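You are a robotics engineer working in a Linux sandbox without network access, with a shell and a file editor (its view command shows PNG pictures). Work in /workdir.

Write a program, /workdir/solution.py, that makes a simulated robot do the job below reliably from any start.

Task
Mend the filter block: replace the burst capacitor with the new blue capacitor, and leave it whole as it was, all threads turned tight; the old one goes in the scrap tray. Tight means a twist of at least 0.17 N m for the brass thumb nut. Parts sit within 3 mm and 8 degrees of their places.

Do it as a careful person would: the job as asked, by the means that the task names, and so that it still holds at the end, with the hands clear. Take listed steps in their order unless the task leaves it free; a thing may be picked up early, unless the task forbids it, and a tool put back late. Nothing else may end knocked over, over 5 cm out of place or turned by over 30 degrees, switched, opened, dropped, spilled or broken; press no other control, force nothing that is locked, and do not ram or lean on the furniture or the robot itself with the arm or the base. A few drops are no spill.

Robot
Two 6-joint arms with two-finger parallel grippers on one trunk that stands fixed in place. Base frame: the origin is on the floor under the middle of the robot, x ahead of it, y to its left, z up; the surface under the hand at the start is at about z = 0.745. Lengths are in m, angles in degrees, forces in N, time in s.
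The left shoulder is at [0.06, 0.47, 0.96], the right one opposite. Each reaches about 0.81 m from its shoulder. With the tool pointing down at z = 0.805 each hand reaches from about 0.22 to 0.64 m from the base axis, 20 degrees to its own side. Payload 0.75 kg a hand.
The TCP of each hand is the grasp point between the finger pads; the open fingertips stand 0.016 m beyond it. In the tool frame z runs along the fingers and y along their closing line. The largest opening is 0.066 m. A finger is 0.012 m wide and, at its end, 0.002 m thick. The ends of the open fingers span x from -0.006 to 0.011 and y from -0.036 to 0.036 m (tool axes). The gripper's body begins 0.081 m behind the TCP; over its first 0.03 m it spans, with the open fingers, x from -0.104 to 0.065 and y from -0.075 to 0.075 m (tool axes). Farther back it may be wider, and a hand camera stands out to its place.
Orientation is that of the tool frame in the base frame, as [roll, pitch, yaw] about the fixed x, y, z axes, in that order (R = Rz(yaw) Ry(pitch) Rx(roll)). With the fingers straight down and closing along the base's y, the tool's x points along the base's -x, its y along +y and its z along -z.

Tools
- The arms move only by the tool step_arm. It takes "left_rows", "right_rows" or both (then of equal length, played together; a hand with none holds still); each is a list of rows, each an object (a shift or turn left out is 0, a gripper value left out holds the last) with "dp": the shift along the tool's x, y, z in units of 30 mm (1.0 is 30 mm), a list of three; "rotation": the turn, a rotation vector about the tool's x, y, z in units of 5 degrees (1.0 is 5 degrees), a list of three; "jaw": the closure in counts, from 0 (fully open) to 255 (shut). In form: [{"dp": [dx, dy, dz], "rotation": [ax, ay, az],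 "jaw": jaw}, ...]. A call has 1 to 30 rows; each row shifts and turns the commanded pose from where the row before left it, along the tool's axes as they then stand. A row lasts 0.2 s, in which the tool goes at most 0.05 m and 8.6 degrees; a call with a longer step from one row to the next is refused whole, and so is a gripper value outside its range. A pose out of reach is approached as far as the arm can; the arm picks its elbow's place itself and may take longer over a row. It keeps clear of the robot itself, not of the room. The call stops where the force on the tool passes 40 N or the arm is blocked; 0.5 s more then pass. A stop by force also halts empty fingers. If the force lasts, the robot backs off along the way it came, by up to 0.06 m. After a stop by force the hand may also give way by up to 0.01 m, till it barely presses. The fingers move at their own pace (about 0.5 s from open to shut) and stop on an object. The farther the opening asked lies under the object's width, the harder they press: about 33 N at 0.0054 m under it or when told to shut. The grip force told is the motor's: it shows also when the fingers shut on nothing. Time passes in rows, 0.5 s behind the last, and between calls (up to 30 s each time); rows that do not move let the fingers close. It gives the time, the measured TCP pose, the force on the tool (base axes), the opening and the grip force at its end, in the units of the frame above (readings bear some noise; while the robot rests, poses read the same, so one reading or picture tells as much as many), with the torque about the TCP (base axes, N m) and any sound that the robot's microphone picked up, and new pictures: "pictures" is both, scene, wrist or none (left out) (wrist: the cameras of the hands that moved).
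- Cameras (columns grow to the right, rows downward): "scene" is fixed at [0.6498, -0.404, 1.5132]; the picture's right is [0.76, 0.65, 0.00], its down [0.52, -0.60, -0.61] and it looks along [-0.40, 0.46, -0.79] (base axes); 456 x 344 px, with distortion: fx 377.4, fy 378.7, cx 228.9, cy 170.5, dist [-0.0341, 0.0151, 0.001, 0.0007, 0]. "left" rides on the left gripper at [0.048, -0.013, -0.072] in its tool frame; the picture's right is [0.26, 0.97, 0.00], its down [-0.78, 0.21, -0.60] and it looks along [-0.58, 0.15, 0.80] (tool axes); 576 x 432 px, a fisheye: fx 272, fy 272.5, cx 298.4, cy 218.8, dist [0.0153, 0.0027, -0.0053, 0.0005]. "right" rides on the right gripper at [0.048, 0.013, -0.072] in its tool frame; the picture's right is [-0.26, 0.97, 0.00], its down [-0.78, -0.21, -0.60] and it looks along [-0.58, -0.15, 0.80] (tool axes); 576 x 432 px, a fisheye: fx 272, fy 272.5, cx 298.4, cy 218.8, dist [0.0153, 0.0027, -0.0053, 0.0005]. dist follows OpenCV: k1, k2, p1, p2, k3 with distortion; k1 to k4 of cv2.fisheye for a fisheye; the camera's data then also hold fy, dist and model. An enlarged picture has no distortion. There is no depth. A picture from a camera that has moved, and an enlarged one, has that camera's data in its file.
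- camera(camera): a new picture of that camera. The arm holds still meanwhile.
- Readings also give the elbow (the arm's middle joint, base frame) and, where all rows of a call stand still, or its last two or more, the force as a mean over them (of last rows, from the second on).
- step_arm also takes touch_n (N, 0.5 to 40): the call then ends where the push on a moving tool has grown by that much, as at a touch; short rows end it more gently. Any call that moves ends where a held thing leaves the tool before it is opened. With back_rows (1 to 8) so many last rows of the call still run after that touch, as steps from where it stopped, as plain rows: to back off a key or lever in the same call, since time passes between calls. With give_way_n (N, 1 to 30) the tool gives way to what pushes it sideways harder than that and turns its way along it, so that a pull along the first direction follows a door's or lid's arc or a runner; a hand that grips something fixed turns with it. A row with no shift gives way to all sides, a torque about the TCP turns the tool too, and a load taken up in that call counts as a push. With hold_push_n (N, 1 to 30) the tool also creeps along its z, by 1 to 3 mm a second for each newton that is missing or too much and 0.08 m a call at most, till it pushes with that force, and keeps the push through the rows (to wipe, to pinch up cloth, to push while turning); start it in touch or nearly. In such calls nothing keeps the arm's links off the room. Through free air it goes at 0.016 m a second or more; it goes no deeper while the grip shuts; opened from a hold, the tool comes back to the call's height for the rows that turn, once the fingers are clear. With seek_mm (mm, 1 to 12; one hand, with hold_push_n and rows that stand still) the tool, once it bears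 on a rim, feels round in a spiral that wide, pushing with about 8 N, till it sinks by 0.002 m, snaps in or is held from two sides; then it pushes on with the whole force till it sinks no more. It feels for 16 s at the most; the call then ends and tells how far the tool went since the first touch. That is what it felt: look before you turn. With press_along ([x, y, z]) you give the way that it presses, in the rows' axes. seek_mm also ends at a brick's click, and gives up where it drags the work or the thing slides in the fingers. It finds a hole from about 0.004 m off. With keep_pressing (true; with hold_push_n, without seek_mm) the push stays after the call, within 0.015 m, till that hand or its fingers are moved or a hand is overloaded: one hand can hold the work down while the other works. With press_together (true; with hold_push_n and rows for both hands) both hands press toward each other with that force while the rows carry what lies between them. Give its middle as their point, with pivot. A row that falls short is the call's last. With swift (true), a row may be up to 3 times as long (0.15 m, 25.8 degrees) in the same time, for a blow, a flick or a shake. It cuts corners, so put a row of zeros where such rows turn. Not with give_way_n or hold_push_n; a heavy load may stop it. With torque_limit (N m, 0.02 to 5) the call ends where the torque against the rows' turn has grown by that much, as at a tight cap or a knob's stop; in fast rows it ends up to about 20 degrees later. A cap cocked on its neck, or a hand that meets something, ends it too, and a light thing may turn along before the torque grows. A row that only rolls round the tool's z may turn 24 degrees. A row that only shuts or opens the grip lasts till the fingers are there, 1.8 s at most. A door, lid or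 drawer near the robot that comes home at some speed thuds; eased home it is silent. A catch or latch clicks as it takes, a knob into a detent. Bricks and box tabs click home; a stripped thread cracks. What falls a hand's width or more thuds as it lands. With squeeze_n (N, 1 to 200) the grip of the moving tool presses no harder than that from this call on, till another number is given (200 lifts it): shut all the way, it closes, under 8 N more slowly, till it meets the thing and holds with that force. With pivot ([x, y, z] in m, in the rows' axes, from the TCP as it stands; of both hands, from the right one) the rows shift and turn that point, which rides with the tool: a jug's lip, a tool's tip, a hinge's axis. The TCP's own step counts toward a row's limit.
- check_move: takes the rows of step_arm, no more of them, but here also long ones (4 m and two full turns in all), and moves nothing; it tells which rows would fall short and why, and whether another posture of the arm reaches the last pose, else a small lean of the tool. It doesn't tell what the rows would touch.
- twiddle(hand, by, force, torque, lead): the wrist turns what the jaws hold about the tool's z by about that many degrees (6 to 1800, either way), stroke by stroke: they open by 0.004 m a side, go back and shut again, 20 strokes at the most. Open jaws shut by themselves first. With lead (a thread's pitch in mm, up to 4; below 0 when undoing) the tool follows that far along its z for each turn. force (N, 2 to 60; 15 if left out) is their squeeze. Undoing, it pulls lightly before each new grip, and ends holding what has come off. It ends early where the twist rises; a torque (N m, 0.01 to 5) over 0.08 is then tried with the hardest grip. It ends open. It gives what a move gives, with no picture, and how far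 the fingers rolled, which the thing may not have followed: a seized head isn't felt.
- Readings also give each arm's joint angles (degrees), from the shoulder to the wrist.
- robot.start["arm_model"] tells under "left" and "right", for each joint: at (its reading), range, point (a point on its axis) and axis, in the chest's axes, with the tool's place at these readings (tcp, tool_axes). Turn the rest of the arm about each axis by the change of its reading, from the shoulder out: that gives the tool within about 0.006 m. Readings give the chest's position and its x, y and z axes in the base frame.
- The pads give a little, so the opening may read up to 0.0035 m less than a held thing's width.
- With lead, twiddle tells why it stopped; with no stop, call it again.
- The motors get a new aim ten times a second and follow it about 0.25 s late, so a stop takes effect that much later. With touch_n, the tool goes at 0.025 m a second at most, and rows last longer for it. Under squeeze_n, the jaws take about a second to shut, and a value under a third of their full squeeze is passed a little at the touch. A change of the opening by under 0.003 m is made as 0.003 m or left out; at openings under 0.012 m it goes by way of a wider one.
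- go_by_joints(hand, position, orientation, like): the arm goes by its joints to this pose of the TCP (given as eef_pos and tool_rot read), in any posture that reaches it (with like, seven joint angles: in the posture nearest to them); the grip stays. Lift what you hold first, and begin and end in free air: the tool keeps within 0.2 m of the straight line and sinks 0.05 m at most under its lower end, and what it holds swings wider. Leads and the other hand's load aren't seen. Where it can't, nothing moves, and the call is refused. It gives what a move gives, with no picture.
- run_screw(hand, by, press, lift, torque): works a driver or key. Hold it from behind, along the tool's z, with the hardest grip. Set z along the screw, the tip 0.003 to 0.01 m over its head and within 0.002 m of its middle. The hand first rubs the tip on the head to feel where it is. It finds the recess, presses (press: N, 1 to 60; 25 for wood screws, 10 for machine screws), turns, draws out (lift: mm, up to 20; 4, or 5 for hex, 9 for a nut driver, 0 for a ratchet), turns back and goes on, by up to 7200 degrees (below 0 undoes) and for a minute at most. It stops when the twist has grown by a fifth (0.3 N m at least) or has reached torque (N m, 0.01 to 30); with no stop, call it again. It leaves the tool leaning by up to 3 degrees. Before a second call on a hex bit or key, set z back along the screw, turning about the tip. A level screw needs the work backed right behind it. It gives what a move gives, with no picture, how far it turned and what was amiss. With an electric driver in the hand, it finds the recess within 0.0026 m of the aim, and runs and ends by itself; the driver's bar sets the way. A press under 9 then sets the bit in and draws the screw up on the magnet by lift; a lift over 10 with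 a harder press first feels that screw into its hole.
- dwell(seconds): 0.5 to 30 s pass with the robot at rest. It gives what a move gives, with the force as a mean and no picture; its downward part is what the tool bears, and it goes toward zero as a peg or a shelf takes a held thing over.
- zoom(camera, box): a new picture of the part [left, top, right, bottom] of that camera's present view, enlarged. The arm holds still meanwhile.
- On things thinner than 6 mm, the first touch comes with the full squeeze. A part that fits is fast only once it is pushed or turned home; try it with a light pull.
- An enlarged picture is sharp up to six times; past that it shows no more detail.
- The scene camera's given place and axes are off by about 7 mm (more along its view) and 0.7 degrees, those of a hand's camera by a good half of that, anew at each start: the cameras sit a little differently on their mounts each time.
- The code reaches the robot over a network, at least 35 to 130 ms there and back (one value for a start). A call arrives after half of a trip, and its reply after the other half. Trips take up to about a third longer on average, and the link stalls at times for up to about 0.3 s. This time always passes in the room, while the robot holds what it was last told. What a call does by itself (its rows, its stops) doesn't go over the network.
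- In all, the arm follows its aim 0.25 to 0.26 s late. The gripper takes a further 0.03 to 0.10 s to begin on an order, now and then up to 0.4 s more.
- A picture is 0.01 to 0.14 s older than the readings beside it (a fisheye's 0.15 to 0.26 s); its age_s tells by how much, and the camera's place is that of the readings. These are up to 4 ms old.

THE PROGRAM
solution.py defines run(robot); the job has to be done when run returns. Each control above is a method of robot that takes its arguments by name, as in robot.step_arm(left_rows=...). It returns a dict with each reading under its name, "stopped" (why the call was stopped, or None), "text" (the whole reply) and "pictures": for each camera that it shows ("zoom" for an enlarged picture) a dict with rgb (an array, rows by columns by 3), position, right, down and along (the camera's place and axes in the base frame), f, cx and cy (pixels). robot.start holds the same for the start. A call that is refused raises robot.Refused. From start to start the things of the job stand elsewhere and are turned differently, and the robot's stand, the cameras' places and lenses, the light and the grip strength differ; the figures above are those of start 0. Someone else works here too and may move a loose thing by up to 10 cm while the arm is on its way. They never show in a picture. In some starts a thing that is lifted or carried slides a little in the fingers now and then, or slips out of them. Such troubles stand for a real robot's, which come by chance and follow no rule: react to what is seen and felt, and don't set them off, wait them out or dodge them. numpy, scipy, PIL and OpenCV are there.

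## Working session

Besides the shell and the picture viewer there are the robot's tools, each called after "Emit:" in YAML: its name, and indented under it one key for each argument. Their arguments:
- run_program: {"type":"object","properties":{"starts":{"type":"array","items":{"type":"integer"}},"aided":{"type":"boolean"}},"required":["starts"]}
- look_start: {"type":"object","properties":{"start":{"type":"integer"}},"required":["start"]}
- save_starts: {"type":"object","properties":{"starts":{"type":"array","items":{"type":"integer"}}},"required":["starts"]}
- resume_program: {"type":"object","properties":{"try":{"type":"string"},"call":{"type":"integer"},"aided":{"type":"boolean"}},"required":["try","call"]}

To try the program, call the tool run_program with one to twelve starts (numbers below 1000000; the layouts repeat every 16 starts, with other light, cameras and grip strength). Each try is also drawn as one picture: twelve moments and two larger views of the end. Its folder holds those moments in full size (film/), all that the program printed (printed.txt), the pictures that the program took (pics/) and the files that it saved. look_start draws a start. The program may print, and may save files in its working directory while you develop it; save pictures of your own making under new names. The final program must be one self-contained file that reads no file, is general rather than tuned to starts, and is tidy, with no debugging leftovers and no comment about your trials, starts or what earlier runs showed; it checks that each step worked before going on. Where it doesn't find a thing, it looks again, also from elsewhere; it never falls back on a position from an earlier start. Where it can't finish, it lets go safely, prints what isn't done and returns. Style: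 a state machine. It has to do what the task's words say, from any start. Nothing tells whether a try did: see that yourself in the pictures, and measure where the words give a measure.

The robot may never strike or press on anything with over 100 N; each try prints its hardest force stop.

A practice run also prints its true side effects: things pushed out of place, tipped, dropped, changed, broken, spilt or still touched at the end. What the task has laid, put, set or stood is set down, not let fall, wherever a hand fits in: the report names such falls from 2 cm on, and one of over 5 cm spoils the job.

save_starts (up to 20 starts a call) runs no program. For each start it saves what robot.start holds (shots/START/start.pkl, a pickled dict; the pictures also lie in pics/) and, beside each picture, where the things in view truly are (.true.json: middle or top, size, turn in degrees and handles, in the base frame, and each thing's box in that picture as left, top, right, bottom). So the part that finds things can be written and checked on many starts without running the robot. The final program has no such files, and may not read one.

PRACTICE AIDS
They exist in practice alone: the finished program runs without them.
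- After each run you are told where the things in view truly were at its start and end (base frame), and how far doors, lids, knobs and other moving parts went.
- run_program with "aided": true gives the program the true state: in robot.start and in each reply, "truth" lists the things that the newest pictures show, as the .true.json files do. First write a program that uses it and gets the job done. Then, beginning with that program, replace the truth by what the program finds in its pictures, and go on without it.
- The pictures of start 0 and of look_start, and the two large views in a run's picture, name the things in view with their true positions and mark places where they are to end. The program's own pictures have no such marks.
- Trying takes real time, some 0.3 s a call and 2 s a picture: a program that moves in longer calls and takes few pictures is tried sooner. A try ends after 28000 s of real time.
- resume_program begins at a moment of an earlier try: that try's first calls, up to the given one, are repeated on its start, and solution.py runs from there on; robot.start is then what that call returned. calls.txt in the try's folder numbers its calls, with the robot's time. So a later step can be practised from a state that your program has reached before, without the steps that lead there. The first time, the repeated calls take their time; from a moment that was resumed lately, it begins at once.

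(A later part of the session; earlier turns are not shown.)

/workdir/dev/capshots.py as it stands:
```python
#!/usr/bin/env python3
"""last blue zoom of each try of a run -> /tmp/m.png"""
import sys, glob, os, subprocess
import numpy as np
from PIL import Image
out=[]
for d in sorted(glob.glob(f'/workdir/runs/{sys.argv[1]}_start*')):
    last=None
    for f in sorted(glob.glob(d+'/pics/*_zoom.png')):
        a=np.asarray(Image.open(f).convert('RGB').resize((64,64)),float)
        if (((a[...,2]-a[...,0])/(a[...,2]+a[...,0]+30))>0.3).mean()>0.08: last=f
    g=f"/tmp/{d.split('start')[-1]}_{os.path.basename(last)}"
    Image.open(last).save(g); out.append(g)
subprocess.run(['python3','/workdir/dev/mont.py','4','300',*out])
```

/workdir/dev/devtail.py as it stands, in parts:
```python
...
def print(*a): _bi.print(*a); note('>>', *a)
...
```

View /workdir/runs/062_start518/film.png

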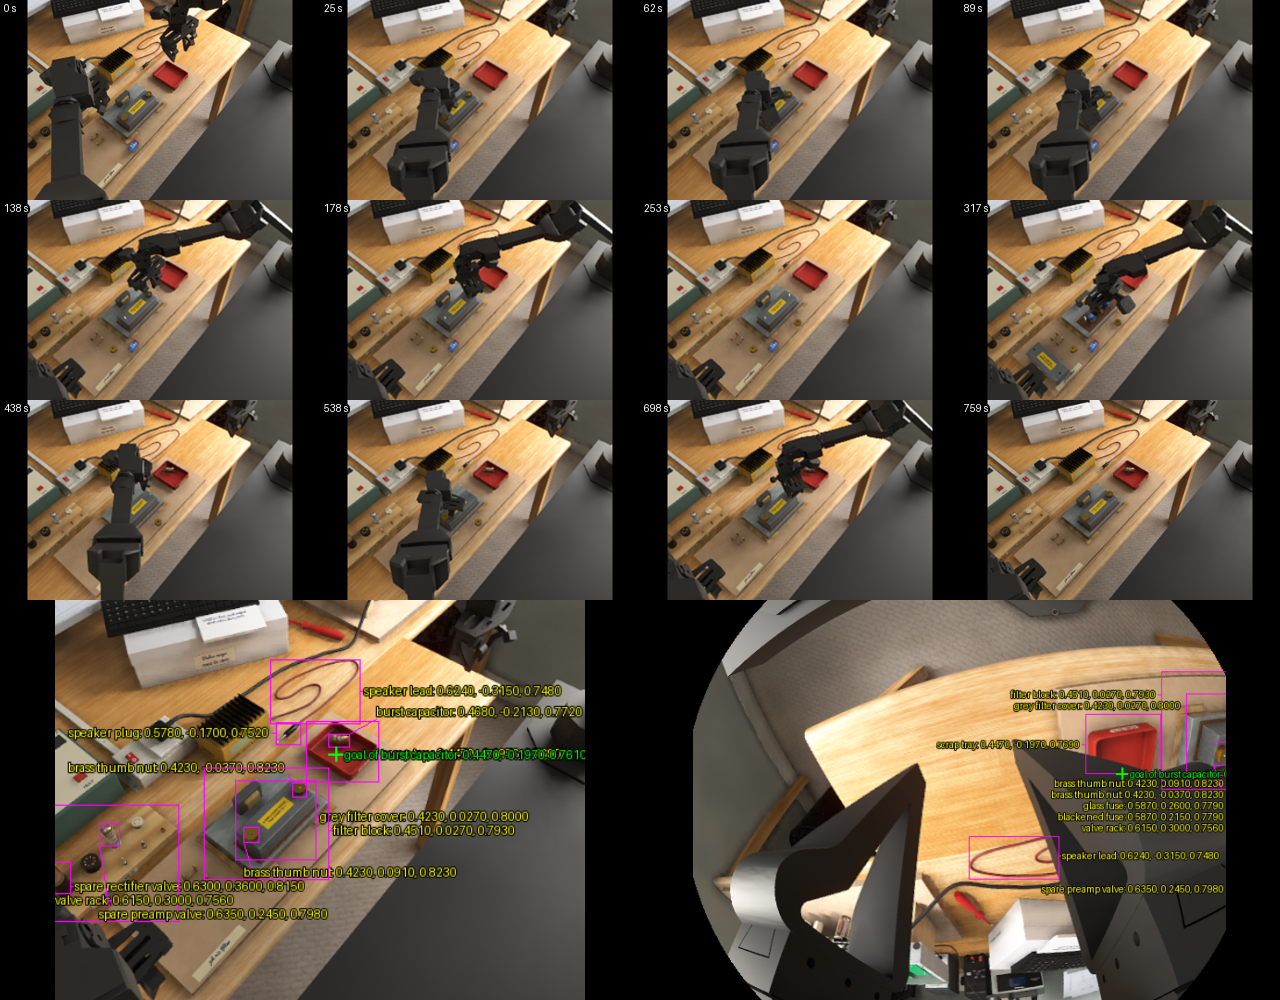

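View /tmp/m.png

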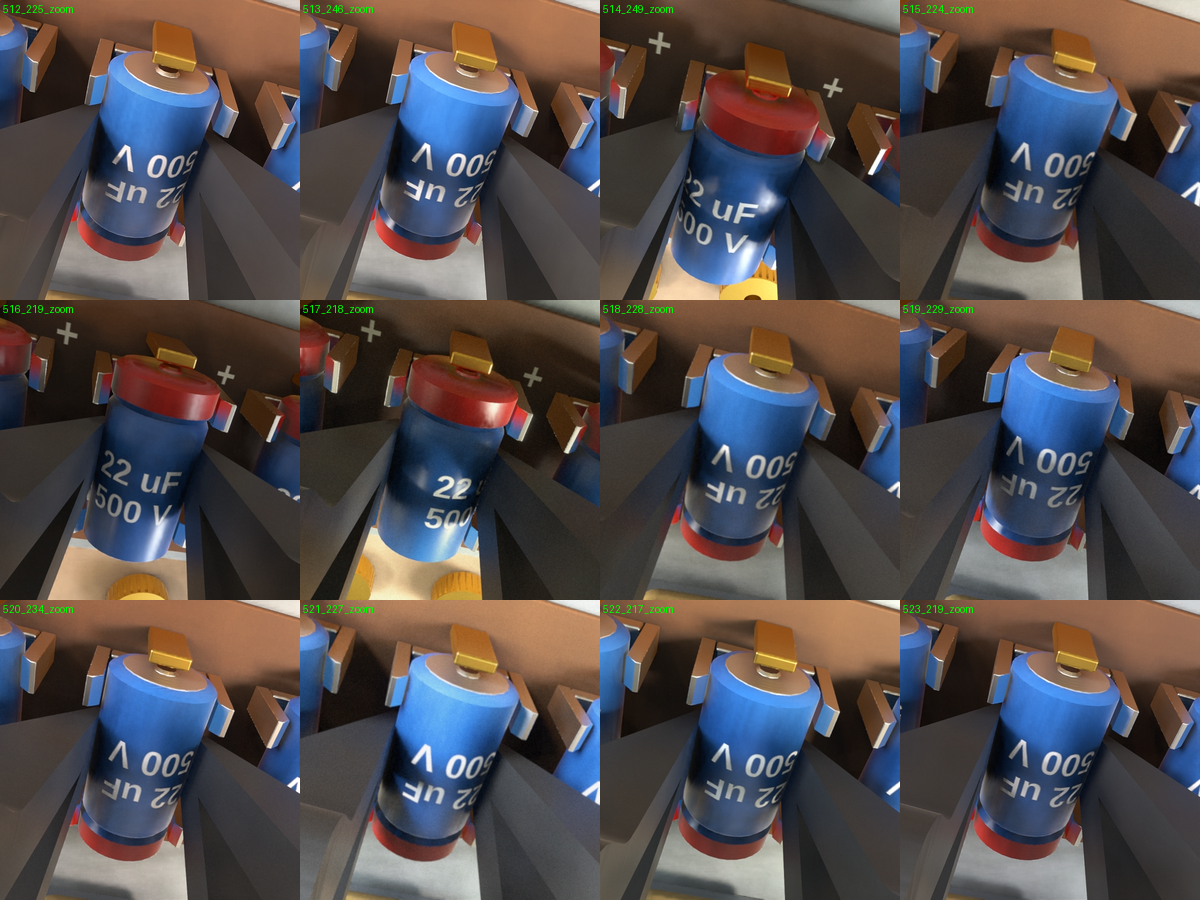

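Emit:
run_program:
  starts: [524,525,526,527,528,529,530,531,540,541,542,543]

```text
start 524: the program ran to its end; ended at 728 s after 410 calls; force stops 0; side effects: none; picture: runs/063_start524/film.png
truly, at the start (base frame, m): grey filter cover middle [0.375, -0.02, 0.8], turned -90.0 degrees; blue capacitor middle [0.339, 0.173, 0.768], turned 1.0 degrees; brass thumb nut middle [0.375, 0.044, 0.823], turned -90.0 degrees; brass thumb nut middle [0.375, -0.084, 0.823], turned -90.0 degrees; scrap tray top [0.398, -0.245, 0.761], turned -90.0 degrees; filter block middle [0.403, -0.02, 0.793], turned -90.0 degrees; scrap tray middle [0.398, -0.245, 0.769], turned -90.0 degrees; filter board middle [0.388, -0.02, 0.761], turned -90.0 degrees; spare preamp valve middle [0.585, 0.195, 0.798], turned -90.0 degrees; spare rectifier valve middle [0.58, 0.31, 0.815], turned -90.0 degrees; valve rack middle [0.565, 0.25, 0.756], turned -90.0 degrees; speaker plug middle [0.528, -0.22, 0.752], turned -177.0 degrees; spare power valve middle [0.58, 0.37, 0.817], turned -90.0 degrees; dummy load middle [0.607, -0.14, 0.781], turned -90.0 degrees; test button middle [0.717, 0.155, 0.822], slid to -0.0 (shut 0.0, open 0.002); speaker lead middle [0.574, -0.365, 0.748]
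truly, at the end (base frame, m): grey filter cover middle [0.374, -0.02, 0.8], turned -90.0 degrees; brass thumb nut middle [0.374, 0.043, 0.823], turned 127.0 degrees; brass thumb nut middle [0.374, -0.085, 0.823], turned 155.0 degrees; burst capacitor middle [0.421, -0.259, 0.772], turned -60.0 degrees; scrap tray top [0.398, -0.246, 0.761], turned -90.0 degrees; scrap tray middle [0.398, -0.246, 0.769], turned -90.0 degrees; spare power valve middle [0.58, 0.37, 0.817], turned -90.0 degrees; spare rectifier valve middle [0.58, 0.31, 0.815], turned -90.0 degrees; glass fuse middle [0.537, 0.21, 0.779], turned -90.0 degrees; speaker plug middle [0.528, -0.22, 0.752], turned -177.0 degrees; speaker lead middle [0.574, -0.365, 0.748]; valve rack middle [0.565, 0.25, 0.756], turned -90.0 degrees; blackened fuse middle [0.537, 0.165, 0.779], turned -90.0 degrees; spare preamp valve middle [0.585, 0.195, 0.798], turned -90.0 degrees; glass beaker middle [0.63, 0.455, 0.8], turned -90.0 degrees; amplifier cord middle [0.661, -0.378, 0.768]
truly, parts that move: test button slides from 0 (shut) to 2 (open) mm: -0 at the start, -0 to -0 on the way, -0 at the end; valve type knob turns from -50 (shut) to 100 (open) degrees: -0 at the start, -0 to -0 on the way, -0 at the end; bench outlet switch turns from -12 (shut) to 12 (open) degrees: -12 at the start, -12 to -12 on the way, -12 at the end; valve tester switch turns from -12 (shut) to 12 (open) degrees: -12 at the start, -12 to -12 on the way, -12 at the end

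start 525: the program ran to its end; ended at 963 s after 529 calls; force stops 0; side effects: none; picture: runs/063_start525/film.png
truly, at the start (base frame, m): grey filter cover middle [0.425, 0.03, 0.8], turned -90.0 degrees; blue capacitor middle [0.347, 0.036, 0.768], turned -103.0 degrees; brass thumb nut middle [0.425, 0.094, 0.823], turned -90.0 degrees; brass thumb nut middle [0.425, -0.034, 0.823], turned -90.0 degrees; scrap tray top [0.448, -0.195, 0.761], turned -90.0 degrees; scrap tray middle [0.448, -0.195, 0.769], turned -90.0 degrees; speaker plug middle [0.578, -0.17, 0.752], turned -177.0 degrees; filter block middle [0.453, 0.03, 0.793], turned -90.0 degrees; filter board middle [0.438, 0.03, 0.761], turned -90.0 degrees; speaker lead middle [0.624, -0.315, 0.748]; dummy load middle [0.657, -0.09, 0.781], turned -90.0 degrees; glass fuse middle [0.587, 0.26, 0.779], turned -90.0 degrees; amplifier cord middle [0.711, -0.328, 0.768]; spare preamp valve middle [0.635, 0.245, 0.798], turned -90.0 degrees; valve rack middle [0.615, 0.3, 0.756], turned -90.0 degrees; spare rectifier valve middle [0.63, 0.36, 0.815], turned -90.0 degrees
truly, at the end (base frame, m): grey filter cover middle [0.425, 0.029, 0.8], turned -90.0 degrees; brass thumb nut middle [0.424, 0.094, 0.823], turned 79.0 degrees; brass thumb nut middle [0.424, -0.034, 0.823], turned 96.0 degrees; burst capacitor middle [0.466, -0.207, 0.772], turned 120.0 degrees; scrap tray top [0.448, -0.195, 0.761], turned -90.0 degrees; scrap tray middle [0.448, -0.195, 0.769], turned -90.0 degrees; spare power valve middle [0.63, 0.42, 0.817], turned -90.0 degrees; spare rectifier valve middle [0.63, 0.36, 0.815], turned -90.0 degrees; glass fuse middle [0.587, 0.26, 0.779], turned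 -90.0 degrees; blackened fuse middle [0.587, 0.215, 0.779], turned -90.0 degrees; valve rack middle [0.615, 0.3, 0.756], turned -90.0 degrees; spare preamp valve middle [0.635, 0.245, 0.798], turned -90.0 degrees; speaker lead middle [0.624, -0.315, 0.748]; speaker plug middle [0.578, -0.17, 0.752], turned -177.0 degrees; filter block middle [0.452, 0.03, 0.793], turned -90.0 degrees; glass beaker middle [0.68, 0.505, 0.8], turned -90.0 degrees
truly, parts that move: test button slides from 0 (shut) to 2 (open) mm: -0 at the start, -0 to -0 on the way, -0 at the end; valve type knob turns from -50 (shut) to 100 (open) degrees: -0 at the start, -0 to -0 on the way, -0 at the end; bench outlet switch turns from -12 (shut) to 12 (open) degrees: -12 at the start, -12 to -12 on the way, -12 at the end; valve tester switch turns from -12 (shut) to 12 (open) degrees: -12 at the start, -12 to -12 on the way, -12 at the end
seat_nut: the left nut is upside down
seat_nut: the left nut is upside down
seat_nut: the left hand was stopped: stopped in row 1 (left hand): the held thing left the tool; the commanded pose is now the measured one

start 526: the program ran to its end; ended at 827 s after 439 calls; force stops 0; side effects: none; picture: runs/063_start526/film.png
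truly, at the start (base frame, m): grey filter cover middle [0.425, 0.03, 0.8], turned -90.0 degrees; blue capacitor middle [0.404, 0.181, 0.768], turned -11.0 degrees; brass thumb nut middle [0.425, 0.094, 0.823], turned -90.0 degrees; brass thumb nut middle [0.425, -0.034, 0.823], turned -90.0 degrees; scrap tray top [0.448, -0.195, 0.761], turned -90.0 degrees; filter block middle [0.453, 0.03, 0.793], turned -90.0 degrees; scrap tray middle [0.448, -0.195, 0.769], turned -90.0 degrees; filter board middle [0.438, 0.03, 0.761], turned -90.0 degrees; blackened fuse middle [0.587, 0.215, 0.779], turned -90.0 degrees; glass fuse middle [0.587, 0.26, 0.779], turned -90.0 degrees; spare preamp valve middle [0.635, 0.245, 0.798], turned -90.0 degrees; speaker plug middle [0.578, -0.17, 0.752], turned -177.0 degrees; spare rectifier valve middle [0.63, 0.36, 0.815], turned -90.0 degrees; valve rack middle [0.615, 0.3, 0.756], turned -90.0 degrees
truly, at the end (base frame, m): grey filter cover middle [0.424, 0.029, 0.8], turned -90.0 degrees; brass thumb nut middle [0.424, 0.093, 0.823], turned 154.0 degrees; brass thumb nut middle [0.424, -0.035, 0.823], turned 132.0 degrees; burst capacitor middle [0.468, -0.213, 0.772], turned 119.0 degrees; scrap tray top [0.448, -0.195, 0.761], turned -90.0 degrees; scrap tray middle [0.448, -0.195, 0.769], turned -90.0 degrees; glass fuse middle [0.587, 0.26, 0.779], turned -90.0 degrees; spare rectifier valve middle [0.63, 0.36, 0.815], turned -90.0 degrees; blackened fuse middle [0.587, 0.215, 0.779], turned -90.0 degrees; valve rack middle [0.615, 0.3, 0.756], turned -90.0 degrees; spare preamp valve middle [0.635, 0.245, 0.798], turned -90.0 degrees; speaker lead middle [0.624, -0.315, 0.748]; speaker plug middle [0.578, -0.17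, 0.752], turned -177.0 degrees; filter block middle [0.452, 0.029, 0.793], turned -90.0 degrees; filter board middle [0.438, 0.03, 0.761], turned -90.0 degrees
truly, parts that move: test button slides from 0 (shut) to 2 (open) mm: -0 at the start, -0 to -0 on the way, -0 at the end; valve type knob turns from -50 (shut) to 100 (open) degrees: -0 at the start, -0 to -0 on the way, -0 at the end; bench outlet switch turns from -12 (shut) to 12 (open) degrees: -12 at the start, -12 to -12 on the way, -12 at the end

start 527: the program ran to its end; ended at 752 s after 400 calls; force stops 0; side effects: none; picture: runs/063_start527/film.png
truly, at the start (base frame, m): grey filter cover middle [0.325, 0.03, 0.8], turned -90.0 degrees; blue capacitor middle [0.399, 0.248, 0.768], turned -138.0 degrees; brass thumb nut middle [0.325, 0.094, 0.823], turned -90.0 degrees; brass thumb nut middle [0.325, -0.034, 0.823], turned -90.0 degrees; scrap tray top [0.348, -0.195, 0.761], turned -90.0 degrees; spare preamp valve middle [0.535, 0.245, 0.798], turned -90.0 degrees; filter block middle [0.353, 0.03, 0.793], turned -90.0 degrees; spare rectifier valve middle [0.53, 0.36, 0.815], turned -90.0 degrees; filter board middle [0.338, 0.03, 0.761], turned -90.0 degrees; scrap tray middle [0.348, -0.195, 0.769], turned -90.0 degrees; valve rack middle [0.515, 0.3, 0.756], turned -90.0 degrees; spare power valve middle [0.53, 0.42, 0.817], turned -90.0 degrees; test button middle [0.667, 0.205, 0.822], slid to -0.0 (shut 0.0, open 0.002); valve type knob middle [0.661, 0.32, 0.829], turned to -0.0 degrees (shut -50.0, open 100.0); speaker plug middle [0.478, -0.17, 0.752], turned -177.0 degrees; dummy load middle [0.557, -0.09, 0.781], turned -90.0 degrees
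truly, at the end (base frame, m): grey filter cover middle [0.325, 0.031, 0.8], turned -90.0 degrees; brass thumb nut middle [0.324, 0.094, 0.823], turned 165.0 degrees; brass thumb nut middle [0.324, -0.034, 0.823], turned 156.0 degrees; burst capacitor middle [0.364, -0.204, 0.772], turned -59.0 degrees; scrap tray top [0.348, -0.195, 0.761], turned -90.0 degrees; spare power valve middle [0.53, 0.42, 0.817], turned -90.0 degrees; spare rectifier valve middle [0.53, 0.36, 0.815], turned -90.0 degrees; scrap tray middle [0.348, -0.195, 0.769], turned -90.0 degrees; valve rack middle [0.515, 0.3, 0.756], turned -90.0 degrees; spare preamp valve middle [0.535, 0.245, 0.798], turned -90.0 degrees; speaker lead middle [0.524, -0.315, 0.748]; glass beaker middle [0.58, 0.505, 0.8], turned -90.0 degrees; speaker plug middle [0.478, -0.17, 0.752], turned -177.0 degrees; amplifier cord middle [0.611, -0.328, 0.768]; valve type knob middle [0.661, 0.32, 0.829], turned to -0.0 degrees (shut -50.0, open 100.0); filter block middle [0.352, 0.03, 0.793], turned -90.0 degrees
truly, parts that move: test button slides from 0 (shut) to 2 (open) mm: -0 at the start, -0 to -0 on the way, -0 at the end; valve type knob turns from -50 (shut) to 100 (open) degrees: -0 at the start, -0 to -0 on the way, -0 at the end; valve tester switch turns from -12 (shut) to 12 (open) degrees: -12 at the start, -12 to -12 on the way, -12 at the end; bench outlet switch turns from -12 (shut) to 12 (open) degrees: -12 at the start, -12 to -12 on the way, -12 at the end

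start 528: the program ran to its end; ended at 741 s after 450 calls; force stops 0; side effects: none; picture: runs/063_start528/film.png
truly, at the start (base frame, m): grey filter cover middle [0.375, 0.03, 0.8], turned -90.0 degrees; blue capacitor middle [0.472, 0.245, 0.768], turned 171.0 degrees; brass thumb nut middle [0.375, 0.094, 0.823], turned -90.0 degrees; brass thumb nut middle [0.375, -0.034, 0.823], turned -90.0 degrees; scrap tray top [0.398, -0.195, 0.761], turned -90.0 degrees; scrap tray middle [0.398, -0.195, 0.769], turned -90.0 degrees; filter block middle [0.403, 0.03, 0.793], turned -90.0 degrees; filter board middle [0.388, 0.03, 0.761], turned -90.0 degrees; spare preamp valve middle [0.585, 0.245, 0.798], turned -90.0 degrees; speaker plug middle [0.528, -0.17, 0.752], turned -177.0 degrees; spare rectifier valve middle [0.58, 0.36, 0.815], turned -90.0 degrees; valve rack middle [0.565, 0.3, 0.756], turned -90.0 degrees; dummy load middle [0.607, -0.09, 0.781], turned -90.0 degrees; spare power valve middle [0.58, 0.42, 0.817], turned -90.0 degrees; test button middle [0.717, 0.205, 0.822], slid to -0.0 (shut 0.0, open 0.002); speaker lead middle [0.574, -0.315, 0.748]
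truly, at the end (base frame, m): grey filter cover middle [0.374, 0.028, 0.8], turned -90.0 degrees; brass thumb nut middle [0.374, 0.093, 0.823], turned 110.0 degrees; brass thumb nut middle [0.374, -0.035, 0.823], turned 155.0 degrees; burst capacitor middle [0.418, -0.207, 0.772], turned -60.0 degrees; scrap tray top [0.398, -0.195, 0.761], turned -90.0 degrees; scrap tray middle [0.398, -0.195, 0.769], turned -90.0 degrees; spare rectifier valve middle [0.58, 0.36, 0.815], turned -90.0 degrees; spare power valve middle [0.58, 0.42, 0.817], turned -90.0 degrees; blackened fuse middle [0.537, 0.215, 0.779], turned -90.0 degrees; valve rack middle [0.565, 0.3, 0.756], turned -90.0 degrees; spare preamp valve middle [0.585, 0.245, 0.798], turned -90.0 degrees; speaker lead middle [0.574, -0.315, 0.748]; speaker plug middle [0.528, -0.17, 0.752], turned -177.0 degrees; glass beaker middle [0.63, 0.505, 0.8], turned -90.0 degrees; filter block middle [0.402, 0.029, 0.793], turned -90.0 degrees; filter board middle [0.388, 0.03, 0.761], turned -90.0 degrees
truly, parts that move: test button slides from 0 (shut) to 2 (open) mm: -0 at the start, -0 to -0 on the way, -0 at the end; valve type knob turns from -50 (shut) to 100 (open) degrees: -0 at the start, -0 to -0 on the way, -0 at the end; bench outlet switch turns from -12 (shut) to 12 (open) degrees: -12 at the start, -12 to -12 on the way, -12 at the end; valve tester switch turns from -12 (shut) to 12 (open) degrees: -12 at the start, -12 to -12 on the way, -12 at the end

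start 529: the program ran to its end; ended at 743 s after 411 calls; force stops 0; side effects: none; picture: runs/063_start529/film.png
truly, at the start (base frame, m): grey filter cover middle [0.475, 0.13, 0.8], turned -90.0 degrees; blue capacitor middle [0.514, 0.366, 0.768], turned -54.0 degrees; brass thumb nut middle [0.475, 0.194, 0.823], turned -90.0 degrees; brass thumb nut middle [0.475, 0.066, 0.823], turned -90.0 degrees; scrap tray top [0.498, -0.095, 0.761], turned -90.0 degrees; scrap tray middle [0.498, -0.095, 0.769], turned -90.0 degrees; glass fuse middle [0.637, 0.36, 0.779], turned -90.0 degrees; blackened fuse middle [0.637, 0.315, 0.779], turned -90.0 degrees; spare rectifier valve middle [0.68, 0.46, 0.815], turned -90.0 degrees; spare preamp valve middle [0.685, 0.345, 0.798], turned -90.0 degrees; spare power valve middle [0.68, 0.52, 0.817], turned -90.0 degrees; valve rack middle [0.665, 0.4, 0.756], turned -90.0 degrees; filter block middle [0.503, 0.13, 0.793], turned -90.0 degrees; filter board middle [0.488, 0.13, 0.761], turned -90.0 degrees; speaker plug middle [0.628, -0.07, 0.752], turned -177.0 degrees; valve type knob middle [0.811, 0.42, 0.829], turned to -0.0 degrees (shut -50.0, open 100.0)
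truly, at the end (base frame, m): grey filter cover middle [0.475, 0.128, 0.8], turned -90.0 degrees; brass thumb nut middle [0.474, 0.193, 0.823], turned 154.0 degrees; brass thumb nut middle [0.474, 0.065, 0.823], turned 124.0 degrees; burst capacitor middle [0.486, -0.093, 0.772], turned -147.0 degrees; scrap tray top [0.498, -0.095, 0.761], turned -90.0 degrees; filter block middle [0.502, 0.129, 0.793], turned -90.0 degrees; filter board middle [0.488, 0.13, 0.761], turned -90.0 degrees; glass fuse middle [0.637, 0.36, 0.779], turned -90.0 degrees; blackened fuse middle [0.637, 0.315, 0.779], turned -90.0 degrees; scrap tray middle [0.498, -0.095, 0.769], turned -90.0 degrees; spare rectifier valve middle [0.68, 0.46, 0.815], turned -90.0 degrees; valve rack middle [0.665, 0.4, 0.756], turned -90.0 degrees; spare preamp valve middle [0.685, 0.345, 0.798], turned -90.0 degrees
truly, parts that move: valve type knob turns from -50 (shut) to 100 (open) degrees: -0 at the start, -0 to -0 on the way, -0 at the end; test button slides from 0 (shut) to 2 (open) mm: -0 at the start, -0 to -0 on the way, -0 at the end; bench outlet switch turns from -12 (shut) to 12 (open) degrees: -12 at the start, -12 to -12 on the way, -12 at the end; valve tester switch turns from -12 (shut) to 12 (open) degrees: -12 at the start, -12 to -12 on the way, -12 at the end

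start 530: the program ran to its end; ended at 806 s after 456 calls; force stops 0; side effects: none; picture: runs/063_start530/film.png
truly, at the start (base frame, m): grey filter cover middle [0.375, 0.03, 0.8], turned -90.0 degrees; blue capacitor middle [0.387, 0.226, 0.768], turned -55.0 degrees; brass thumb nut middle [0.375, 0.094, 0.823], turned -90.0 degrees; brass thumb nut middle [0.375, -0.034, 0.823], turned -90.0 degrees; scrap tray top [0.398, -0.195, 0.761], turned -90.0 degrees; scrap tray middle [0.398, -0.195, 0.769], turned -90.0 degrees; filter block middle [0.403, 0.03, 0.793], turned -90.0 degrees; filter board middle [0.388, 0.03, 0.761], turned -90.0 degrees; speaker plug middle [0.528, -0.17, 0.752], turned -177.0 degrees; dummy load middle [0.607, -0.09, 0.781], turned -90.0 degrees; glass fuse middle [0.537, 0.26, 0.779], turned -90.0 degrees; spare preamp valve middle [0.585, 0.245, 0.798], turned -90.0 degrees; speaker lead middle [0.574, -0.315, 0.748]; spare rectifier valve middle [0.58, 0.36, 0.815], turned -90.0 degrees; valve rack middle [0.565, 0.3, 0.756], turned -90.0 degrees; amplifier plug middle [0.705, 0.022, 0.793], turned -90.0 degrees
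truly, at the end (base frame, m): grey filter cover middle [0.374, 0.028, 0.8], turned -91.0 degrees; brass thumb nut middle [0.374, 0.093, 0.823], turned 126.0 degrees; brass thumb nut middle [0.374, -0.035, 0.823], turned 120.0 degrees; burst capacitor middle [0.418, -0.21, 0.772], turned -60.0 degrees; scrap tray top [0.398, -0.196, 0.761], turned -90.0 degrees; scrap tray middle [0.398, -0.196, 0.769], turned -90.0 degrees; spare rectifier valve middle [0.58, 0.36, 0.815], turned -90.0 degrees; glass fuse middle [0.537, 0.26, 0.779], turned -90.0 degrees; valve rack middle [0.565, 0.3, 0.756], turned -90.0 degrees; blackened fuse middle [0.537, 0.215, 0.779], turned -90.0 degrees; speaker lead middle [0.574, -0.315, 0.748]; spare preamp valve middle [0.585, 0.245, 0.798], turned -90.0 degrees; speaker plug middle [0.528, -0.17, 0.752], turned -177.0 degrees; amplifier cord middle [0.661, -0.328, 0.768]; filter block middle [0.402, 0.029, 0.793], turned -90.0 degrees; filter board middle [0.388, 0.029, 0.761], turned -90.0 degrees
truly, parts that move: test button slides from 0 (shut) to 2 (open) mm: -0 at the start, -0 to -0 on the way, -0 at the end; bench outlet switch turns from -12 (shut) to 12 (open) degrees: -12 at the start, -12 to -12 on the way, -12 at the end; valve type knob turns from -50 (shut) to 100 (open) degrees: -0 at the start, -0 to -0 on the way, -0 at the end

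start 531: the program ran to its end; ended at 660 s after 381 calls; force stops 0; side effects: none; picture: runs/063_start531/film.png
truly, at the start (base frame, m): grey filter cover middle [0.425, 0.08, 0.8], turned -90.0 degrees; blue capacitor middle [0.344, 0.152, 0.768], turned -86.0 degrees; brass thumb nut middle [0.425, 0.144, 0.823], turned -90.0 degrees; brass thumb nut middle [0.425, 0.016, 0.823], turned -90.0 degrees; scrap tray top [0.448, -0.145, 0.761], turned -90.0 degrees; scrap tray middle [0.448, -0.145, 0.769], turned -90.0 degrees; filter block middle [0.453, 0.08, 0.793], turned -90.0 degrees; filter board middle [0.438, 0.08, 0.761], turned -90.0 degrees; speaker plug middle [0.578, -0.12, 0.752], turned -177.0 degrees; dummy load middle [0.657, -0.04, 0.781], turned -90.0 degrees; spare preamp valve middle [0.635, 0.295, 0.798], turned -90.0 degrees; spare rectifier valve middle [0.63, 0.41, 0.815], turned -90.0 degrees; speaker lead middle [0.624, -0.265, 0.748]
truly, at the end (base frame, m): grey filter cover middle [0.425, 0.08, 0.8], turned -90.0 degrees; brass thumb nut middle [0.424, 0.144, 0.823], turned 141.0 degrees; brass thumb nut middle [0.424, 0.016, 0.823], turned 124.0 degrees; burst capacitor middle [0.426, -0.134, 0.772], turned -150.0 degrees; scrap tray top [0.448, -0.145, 0.761], turned -90.0 degrees; scrap tray middle [0.448, -0.145, 0.769], turned -90.0 degrees; valve rack middle [0.615, 0.35, 0.756], turned -90.0 degrees; spare preamp valve middle [0.635, 0.295, 0.798], turned -90.0 degrees; filter block middle [0.452, 0.08, 0.793], turned -90.0 degrees; filter board middle [0.438, 0.08, 0.761], turned -90.0 degrees; speaker lead middle [0.624, -0.265, 0.748]; speaker plug middle [0.578, -0.12, 0.752], turned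 -177.0 degrees; rectifier retainer middle [0.673, -0.588, 0.857], turned to -0.0 degrees (shut 0.0, open 14.0)
truly, parts that move: test button slides from 0 (shut) to 2 (open) mm: -0 at the start, -0 to -0 on the way, -0 at the end; valve type knob turns from -50 (shut) to 100 (open) degrees: -0 at the start, -0 to -0 on the way, -0 at the end; bench outlet switch turns from -12 (shut) to 12 (open) degrees: -12 at the start, -12 to -12 on the way, -12 at the end; rectifier retainer turns from 0 (shut) to 14 (open) degrees: -0 at the start, -0 to -0 on the way, -0 at the end

start 540: the program ran to its end; ended at 709 s after 406 calls; force stops 0; side effects: none; picture: runs/063_start540/film.png
truly, at the start (base frame, m): grey filter cover middle [0.375, -0.02, 0.8], turned -90.0 degrees; blue capacitor middle [0.339, 0.173, 0.768], turned 1.0 degrees; brass thumb nut middle [0.375, 0.044, 0.823], turned -90.0 degrees; brass thumb nut middle [0.375, -0.084, 0.823], turned -90.0 degrees; scrap tray top [0.398, -0.245, 0.761], turned -90.0 degrees; filter block middle [0.403, -0.02, 0.793], turned -90.0 degrees; scrap tray middle [0.398, -0.245, 0.769], turned -90.0 degrees; filter board middle [0.388, -0.02, 0.761], turned -90.0 degrees; speaker plug middle [0.528, -0.22, 0.752], turned -177.0 degrees; dummy load middle [0.607, -0.14, 0.781], turned -90.0 degrees; spare preamp valve middle [0.585, 0.195, 0.798], turned -90.0 degrees; speaker lead middle [0.574, -0.365, 0.748]; spare rectifier valve middle [0.58, 0.31, 0.815], turned -90.0 degrees; valve rack middle [0.565, 0.25, 0.756], turned -90.0 degrees
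truly, at the end (base frame, m): grey filter cover middle [0.373, -0.021, 0.8], turned -90.0 degrees; brass thumb nut middle [0.374, 0.044, 0.823], turned 125.0 degrees; brass thumb nut middle [0.374, -0.084, 0.823], turned 141.0 degrees; burst capacitor middle [0.419, -0.228, 0.772], turned -59.0 degrees; scrap tray top [0.398, -0.245, 0.761], turned -90.0 degrees; scrap tray middle [0.398, -0.245, 0.769], turned -90.0 degrees; spare power valve middle [0.58, 0.37, 0.817], turned -90.0 degrees; spare rectifier valve middle [0.58, 0.31, 0.815], turned -90.0 degrees; speaker plug middle [0.528, -0.22, 0.752], turned -177.0 degrees; speaker lead middle [0.574, -0.365, 0.748]; valve rack middle [0.565, 0.25, 0.756], turned -90.0 degrees; spare preamp valve middle [0.585, 0.195, 0.798], turned -90.0 degrees; glass beaker middle [0.63, 0.455, 0.8], turned -90.0 degrees; filter block middle [0.402, -0.021, 0.793], turned -90.0 degrees; filter board middle [0.388, -0.02, 0.761], turned -90.0 degrees; paint brush middle [0.57, 0.64, 0.753], turned -82.0 degrees
truly, parts that move: test button slides from 0 (shut) to 2 (open) mm: -0 at the start, -0 to -0 on the way, -0 at the end; valve type knob turns from -50 (shut) to 100 (open) degrees: -0 at the start, -0 to -0 on the way, -0 at the end; bench outlet switch turns from -12 (shut) to 12 (open) degrees: -12 at the start, -12 to -12 on the way, -12 at the end

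start 541: the program ran to its end; ended at 766 s after 411 calls; force stops 0; side effects: none; picture: runs/063_start541/film.png
truly, at the start (base frame, m): grey filter cover middle [0.425, 0.03, 0.8], turned -90.0 degrees; blue capacitor middle [0.347, 0.036, 0.768], turned -103.0 degrees; brass thumb nut middle [0.425, 0.094, 0.823], turned -90.0 degrees; brass thumb nut middle [0.425, -0.034, 0.823], turned -90.0 degrees; scrap tray top [0.448, -0.195, 0.761], turned -90.0 degrees; scrap tray middle [0.448, -0.195, 0.769], turned -90.0 degrees; filter block middle [0.453, 0.03, 0.793], turned -90.0 degrees; filter board middle [0.438, 0.03, 0.761], turned -90.0 degrees; speaker plug middle [0.578, -0.17, 0.752], turned -177.0 degrees; dummy load middle [0.657, -0.09, 0.781], turned -90.0 degrees; speaker lead middle [0.624, -0.315, 0.748]
truly, at the end (base frame, m): grey filter cover middle [0.425, 0.028, 0.8], turned -90.0 degrees; brass thumb nut middle [0.425, 0.093, 0.823], turned 154.0 degrees; brass thumb nut middle [0.424, -0.035, 0.823], turned 147.0 degrees; burst capacitor middle [0.466, -0.209, 0.772], turned 120.0 degrees; scrap tray top [0.448, -0.195, 0.761], turned -90.0 degrees; scrap tray middle [0.448, -0.195, 0.769], turned -90.0 degrees; glass fuse middle [0.587, 0.26, 0.779], turned -90.0 degrees; spare rectifier valve middle [0.63, 0.36, 0.815], turned -90.0 degrees; blackened fuse middle [0.587, 0.215, 0.779], turned -90.0 degrees; valve rack middle [0.615, 0.3, 0.756], turned -90.0 degrees; speaker lead middle [0.624, -0.315, 0.748]; spare preamp valve middle [0.635, 0.245, 0.798], turned -90.0 degrees; speaker plug middle [0.578, -0.17, 0.752], turned -177.0 degrees; filter block middle [0.452, 0.029, 0.793], turned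 -90.0 degrees; filter board middle [0.438, 0.03, 0.761], turned -90.0 degrees
truly, parts that move: test button slides from 0 (shut) to 2 (open) mm: -0 at the start, -0 to -0 on the way, -0 at the end; valve type knob turns from -50 (shut) to 100 (open) degrees: -0 at the start, -0 to -0 on the way, -0 at the end; bench outlet switch turns from -12 (shut) to 12 (open) degrees: -12 at the start, -12 to -12 on the way, -12 at the end; valve tester switch turns from -12 (shut) to 12 (open) degrees: -12 at the start, -12 to -12 on the way, -12 at the end

start 542: the program ran to its end; ended at 889 s after 472 calls; force stops 0; side effects: none; picture: runs/063_start542/film.png
truly, at the start (base frame, m): grey filter cover middle [0.425, 0.03, 0.8], turned -90.0 degrees; blue capacitor middle [0.404, 0.181, 0.768], turned -11.0 degrees; brass thumb nut middle [0.425, 0.094, 0.823], turned -90.0 degrees; brass thumb nut middle [0.425, -0.034, 0.823], turned -90.0 degrees; scrap tray top [0.448, -0.195, 0.761], turned -90.0 degrees; filter block middle [0.453, 0.03, 0.793], turned -90.0 degrees; filter board middle [0.438, 0.03, 0.761], turned -90.0 degrees; scrap tray middle [0.448, -0.195, 0.769], turned -90.0 degrees; spare preamp valve middle [0.635, 0.245, 0.798], turned -90.0 degrees; speaker plug middle [0.578, -0.17, 0.752], turned -177.0 degrees; valve rack middle [0.615, 0.3, 0.756], turned -90.0 degrees; spare rectifier valve middle [0.63, 0.36, 0.815], turned -90.0 degrees; dummy load middle [0.657, -0.09, 0.781], turned -90.0 degrees
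truly, at the end (base frame, m): grey filter cover middle [0.424, 0.029, 0.8], turned -89.0 degrees; brass thumb nut middle [0.425, 0.092, 0.823], turned 155.0 degrees; brass thumb nut middle [0.425, -0.036, 0.823], turned 95.0 degrees; burst capacitor middle [0.466, -0.214, 0.772], turned 119.0 degrees; scrap tray top [0.448, -0.196, 0.761], turned -90.0 degrees; scrap tray middle [0.448, -0.196, 0.769], turned -90.0 degrees; spare rectifier valve middle [0.63, 0.36, 0.815], turned -90.0 degrees; valve rack middle [0.615, 0.3, 0.756], turned -90.0 degrees; speaker lead middle [0.624, -0.315, 0.748]; speaker plug middle [0.578, -0.17, 0.752], turned -177.0 degrees; filter block middle [0.453, 0.028, 0.793], turned -90.0 degrees; filter board middle [0.438, 0.029, 0.761], turned -90.0 degrees
truly, parts that move: test button slides from 0 (shut) to 2 (open) mm: -0 at the start, -0 to -0 on the way, -0 at the end; valve type knob turns from -50 (shut) to 100 (open) degrees: -0 at the start, -0 to -0 on the way, -0 at the end; bench outlet switch turns from -12 (shut) to 12 (open) degrees: -12 at the start, -12 to -12 on the way, -12 at the end; valve tester switch turns from -12 (shut) to 12 (open) degrees: -12 at the start, -12 to -12 on the way, -12 at the end
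seat_new: neither hand can take the new capacitor where it has to go
seat_new: the new capacitor does not snap into its clips

start 543: the program ran to its end; ended at 706 s after 392 calls; force stops 0; side effects: none; picture: runs/063_start543/film.png
truly, at the start (base frame, m): grey filter cover middle [0.325, 0.03, 0.8], turned -90.0 degrees; blue capacitor middle [0.399, 0.248, 0.768], turned -138.0 degrees; brass thumb nut middle [0.325, 0.094, 0.823], turned -90.0 degrees; brass thumb nut middle [0.325, -0.034, 0.823], turned -90.0 degrees; scrap tray top [0.348, -0.195, 0.761], turned -90.0 degrees; scrap tray middle [0.348, -0.195, 0.769], turned -90.0 degrees; filter block middle [0.353, 0.03, 0.793], turned -90.0 degrees; filter board middle [0.338, 0.03, 0.761], turned -90.0 degrees; speaker plug middle [0.478, -0.17, 0.752], turned -177.0 degrees; dummy load middle [0.558, -0.09, 0.781], turned -90.0 degrees; blackened fuse middle [0.487, 0.215, 0.779], turned -90.0 degrees; glass fuse middle [0.487, 0.26, 0.779], turned -90.0 degrees; spare preamp valve middle [0.535, 0.245, 0.798], turned -90.0 degrees; speaker lead middle [0.524, -0.315, 0.748]; spare rectifier valve middle [0.53, 0.36, 0.815], turned -90.0 degrees; valve rack middle [0.515, 0.3, 0.756], turned -90.0 degrees
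truly, at the end (base frame, m): grey filter cover middle [0.324, 0.031, 0.8], turned -90.0 degrees; brass thumb nut middle [0.324, 0.094, 0.823], turned 127.0 degrees; brass thumb nut middle [0.324, -0.034, 0.823], turned 154.0 degrees; burst capacitor middle [0.369, -0.208, 0.772], turned -60.0 degrees; scrap tray top [0.348, -0.195, 0.761], turned -90.0 degrees; spare power valve middle [0.53, 0.42, 0.817], turned -90.0 degrees; spare rectifier valve middle [0.53, 0.36, 0.815], turned -90.0 degrees; scrap tray middle [0.348, -0.195, 0.769], turned -90.0 degrees; valve rack middle [0.515, 0.3, 0.756], turned -90.0 degrees; speaker lead middle [0.524, -0.315, 0.748]; spare preamp valve middle [0.535, 0.245, 0.798], turned -90.0 degrees; speaker plug middle [0.478, -0.17, 0.752], turned -177.0 degrees; glass beaker middle [0.58, 0.505, 0.8], turned -90.0 degrees; amplifier cord middle [0.611, -0.328, 0.768]; rectifier valve middle [0.587, -0.647, 0.833], turned -91.0 degrees; filter block middle [0.352, 0.03, 0.793], turned -90.0 degrees
truly, parts that move: valve tester switch turns from -12 (shut) to 12 (open) degrees: -12 at the start, -12 to -12 on the way, -12 at the end; bench outlet switch turns from -12 (shut) to 12 (open) degrees: -12 at the start, -12 to -12 on the way, -12 at the end; valve type knob turns from -50 (shut) to 100 (open) degrees: -0 at the start, -0 to -0 on the way, -0 at the end; test button slides from 0 (shut) to 2 (open) mm: -0 at the start, -0 to -0 on the way, -0 at the end
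```

```bash
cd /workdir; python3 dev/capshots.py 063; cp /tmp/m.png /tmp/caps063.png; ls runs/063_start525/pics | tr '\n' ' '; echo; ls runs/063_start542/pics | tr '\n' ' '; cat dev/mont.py
```

```text
000_left.json 000_left.png 000_right.json 000_right.png 000_scene.json 000_scene.png 004_zoom.json 004_zoom.png 005_left.json 005_left.png 009_zoom.json 009_zoom.png 010_right.json 010_right.png 014_left.json 014_left.png 016_left.json 016_left.png 070_left.json 070_left.png 071_zoom.json 071_zoom.png 081_right.json 081_right.png 083_right.json 083_right.png 136_right.json 136_right.png 137_zoom.json 137_zoom.png 146_left.json 146_left.png 149_left.json 149_left.png 151_left.json 151_left.png 160_left.json 160_left.png 161_zoom.json 161_zoom.png 168_left.json 168_left.png 173_right.json 173_right.png 175_right.json 175_right.png 183_right.json 183_right.png 186_right.json 186_right.png 187_zoom.json 187_zoom.png 195_right.json 195_right.png 199_left.json 199_left.png 201_left.json 201_left.png 210_left.json 210_left.png 211_zoom.json 211_zoom.png 213_left.json 213_left.png 214_zoom.json 214_zoom.png 216_zoom.json 216_zoom.png 220_zoom.json 220_zoom.png 226_left.json 226_left.png 228_left.json 228_left.png 237_left.json 237_left.png 238_zoom.json 238_zoom.png 240_left.json 240_left.png 241_zoom.json 241_zoom.png 243_zoom.json 243_zoom.png 251_left.json 251_left.png 254_left.json 254_left.png 256_left.json 256_left.png 263_left.json 263_left.png 264_zoom.json 264_zoom.png 269_left.json 269_left.png 270_zoom.json 270_zoom.png 276_zoom.json 276_zoom.png 284_zoom.json 284_zoom.png 286_zoom.json 286_zoom.png 288_zoom.json 288_zoom.png 291_zoom.json 291_zoom.png 301_right.json 301_right.png 302_zoom.json 302_zoom.png 312_left.json 312_left.png 315_left.json 315_left.png 324_left.json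 324_left.png 325_zoom.json 325_zoom.png 328_left.json 328_left.png 329_zoom.json 329_zoom.png 336_zoom.json 336_zoom.png 343_zoom.json 343_zoom.png 345_zoom.json 345_zoom.png 347_zoom.json 347_zoom.png 349_zoom.json 349_zoom.png 359_right.json 359_right.png 360_zoom.json 360_zoom.png 370_left.json 370_left.png 372_left.json 372_left.png 383_left.json 383_left.png 386_left.json 386_left.png 388_left.json 388_left.png 396_left.json 396_left.png 397_zoom.json 397_zoom.png 402_left.json 402_left.png 403_zoom.json 403_zoom.png 406_left.json 406_left.png 407_zoom.json 407_zoom.png 414_zoom.json 414_zoom.png 419_left.json 419_left.png 421_left.json 421_left.png 496_right.json 496_right.png 500_right.json 500_right.png 502_right.json 502_right.png 509_right.json 509_right.png 510_zoom.json 510_zoom.png 513_right.json 513_right.png 514_zoom.json 514_zoom.png 519_zoom.json 519_zoom.png 524_right.json 524_right.png 526_right.json 526_right.png 
000_left.json 000_left.png 000_right.json 000_right.png 000_scene.json 000_scene.png 004_zoom.json 004_zoom.png 005_left.json 005_left.png 009_zoom.json 009_zoom.png 010_right.json 010_right.png 014_left.json 014_left.png 016_left.json 016_left.png 070_left.json 070_left.png 071_zoom.json 071_zoom.png 081_right.json 081_right.png 083_right.json 083_right.png 129_right.json 129_right.png 130_zoom.json 130_zoom.png 139_left.json 139_left.png 142_left.json 142_left.png 144_left.json 144_left.png 155_left.json 155_left.png 156_zoom.json 156_zoom.png 163_left.json 163_left.png 168_right.json 168_right.png 170_right.json 170_right.png 181_right.json 181_right.png 185_right.json 185_right.png 186_zoom.json 186_zoom.png 193_right.json 193_right.png 198_left.json 198_left.png 204_left.json 204_left.png 207_left.json 207_left.png 209_left.json 209_left.png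 222_left.json 222_left.png 223_zoom.json 223_zoom.png 225_left.json 225_left.png 226_zoom.json 226_zoom.png 228_left.json 228_left.png 229_zoom.json 229_zoom.png 237_zoom.json 237_zoom.png 240_left.json 240_left.png 241_zoom.json 241_zoom.png 244_left.json 244_left.png 245_zoom.json 245_zoom.png 252_zoom.json 252_zoom.png 263_zoom.json 263_zoom.png 269_left.json 269_left.png 270_zoom.json 270_zoom.png 278_left.json 278_left.png 280_left.json 280_left.png 288_left.json 288_left.png 289_zoom.json 289_zoom.png 295_left.json 295_left.png 296_zoom.json 296_zoom.png 301_left.json 301_left.png 302_zoom.json 302_zoom.png 304_zoom.json 304_zoom.png 308_zoom.json 308_zoom.png 314_left.json 314_left.png 316_left.json 316_left.png 323_left.json 323_left.png 324_zoom.json 324_zoom.png 327_left.json 327_left.png 328_zoom.json 328_zoom.png 335_zoom.json 335_zoom.png 343_left.json 343_left.png 346_left.json 346_left.png 348_left.json 348_left.png 356_left.json 356_left.png 357_zoom.json 357_zoom.png 363_left.json 363_left.png 364_zoom.json 364_zoom.png 366_left.json 366_left.png 367_zoom.json 367_zoom.png 374_zoom.json 374_zoom.png 379_left.json 379_left.png 381_left.json 381_left.png 443_right.json 443_right.png 445_right.json 445_right.png 455_right.json 455_right.png 456_zoom.json 456_zoom.png 459_right.json 459_right.png 460_zoom.json 460_zoom.png 463_zoom.json 463_zoom.png 468_right.json 468_right.png 470_right.json 470_right.png #!/usr/bin/env python3
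import sys
from PIL import Image, ImageDraw
import os
# usage: mont.py cols cell files...
cols=int(sys.argv[1]); cell=int(sys.argv[2]); fs=sys.argv[3:]
ims=[Image.open(f).convert('RGB') for f in fs]
ims=[i.resize((cell,int(i.height*cell/i.width)),Image.LANCZOS) for i in ims]
h=max(i.height for i in ims); rows=(len(ims)+cols-1)//cols
M=Image.new('RGB',(cols*cell,rows*h)); d=ImageDraw.Draw(M)
for k,(i,f) in enumerate(zip(ims,fs)):
    M.paste(i,((k%cols)*cell,(k//cols)*h)); d.text(((k%cols)*cell+3,(k//cols)*h+3),os.path.basename(f)[:-4],fill=(0,255,0))
M.save('/tmp/m.png')
```

View /tmp/caps063.png

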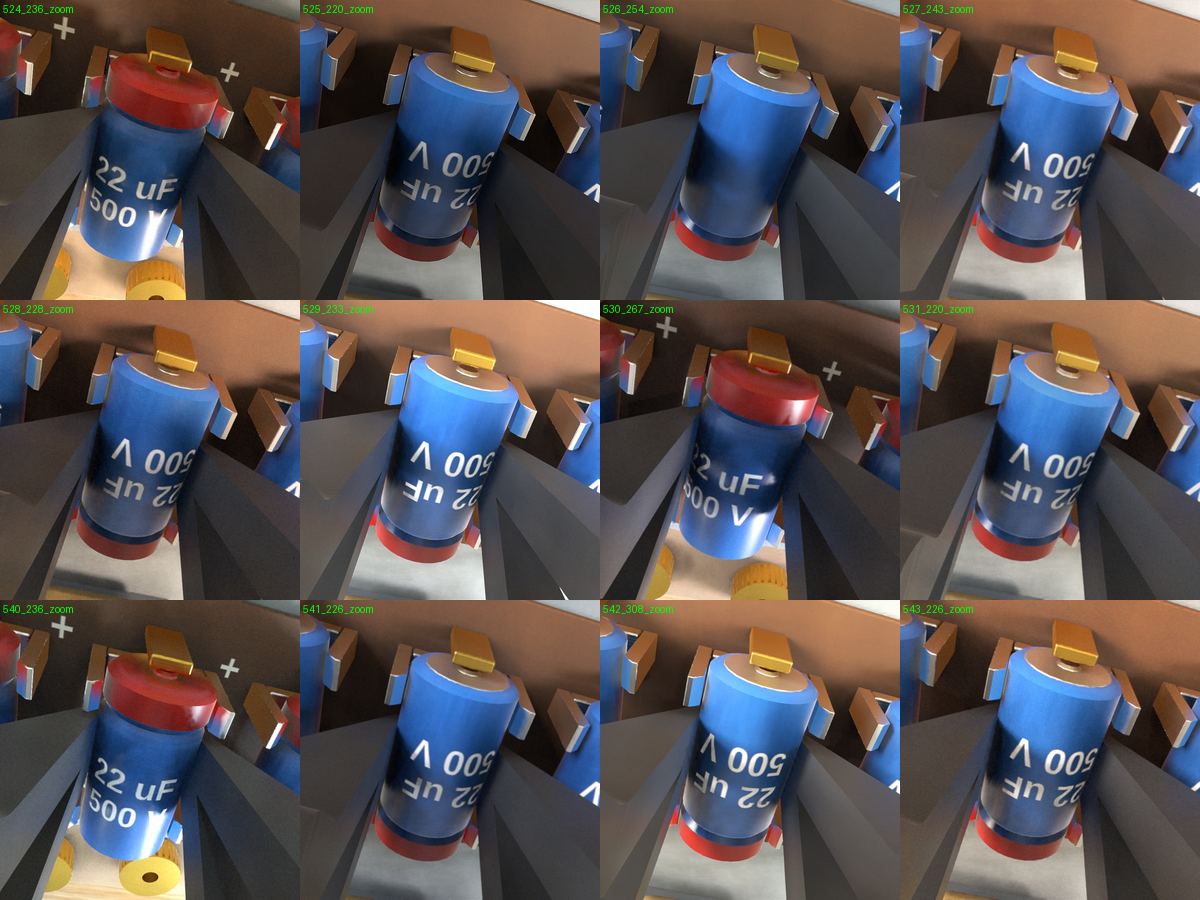

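```bash
cd /workdir/runs/063_start525/pics; python3 /workdir/dev/mont.py 4 300 071_zoom.png 264_zoom.png 270_zoom.png 276_zoom.png 302_zoom.png 325_zoom.png 336_zoom.png 360_zoom.png 397_zoom.png 414_zoom.png 421_left.png 526_right.png; cd /workdir; python3 - <<'E'
L=[l.split() for l in open('runs/063_start525/calls.txt') if l[0].isdigit()]
print(len(L)); print(' '.join(f"{l[0]}:{l[1]}{l[3][0]}" for l in L[415:497:3]))
E
```

```text
529
416:780.8s 419:783.3s 422:786.4d 425:789.4d 428:792.5d 431:795.6d 434:798.7d 437:801.5s 440:804.2s 443:809.8s 446:814.8c 449:819.3s 452:820.8c 455:825.7s 458:831.8s 461:833.8s 464:835.3z 467:841.8s 470:844.4s 473:848.2c 476:852.1s 479:856.5s 482:863.0s 485:869.4s 488:878.1s 491:884.8s 494:890.9s 497:900.1s
```

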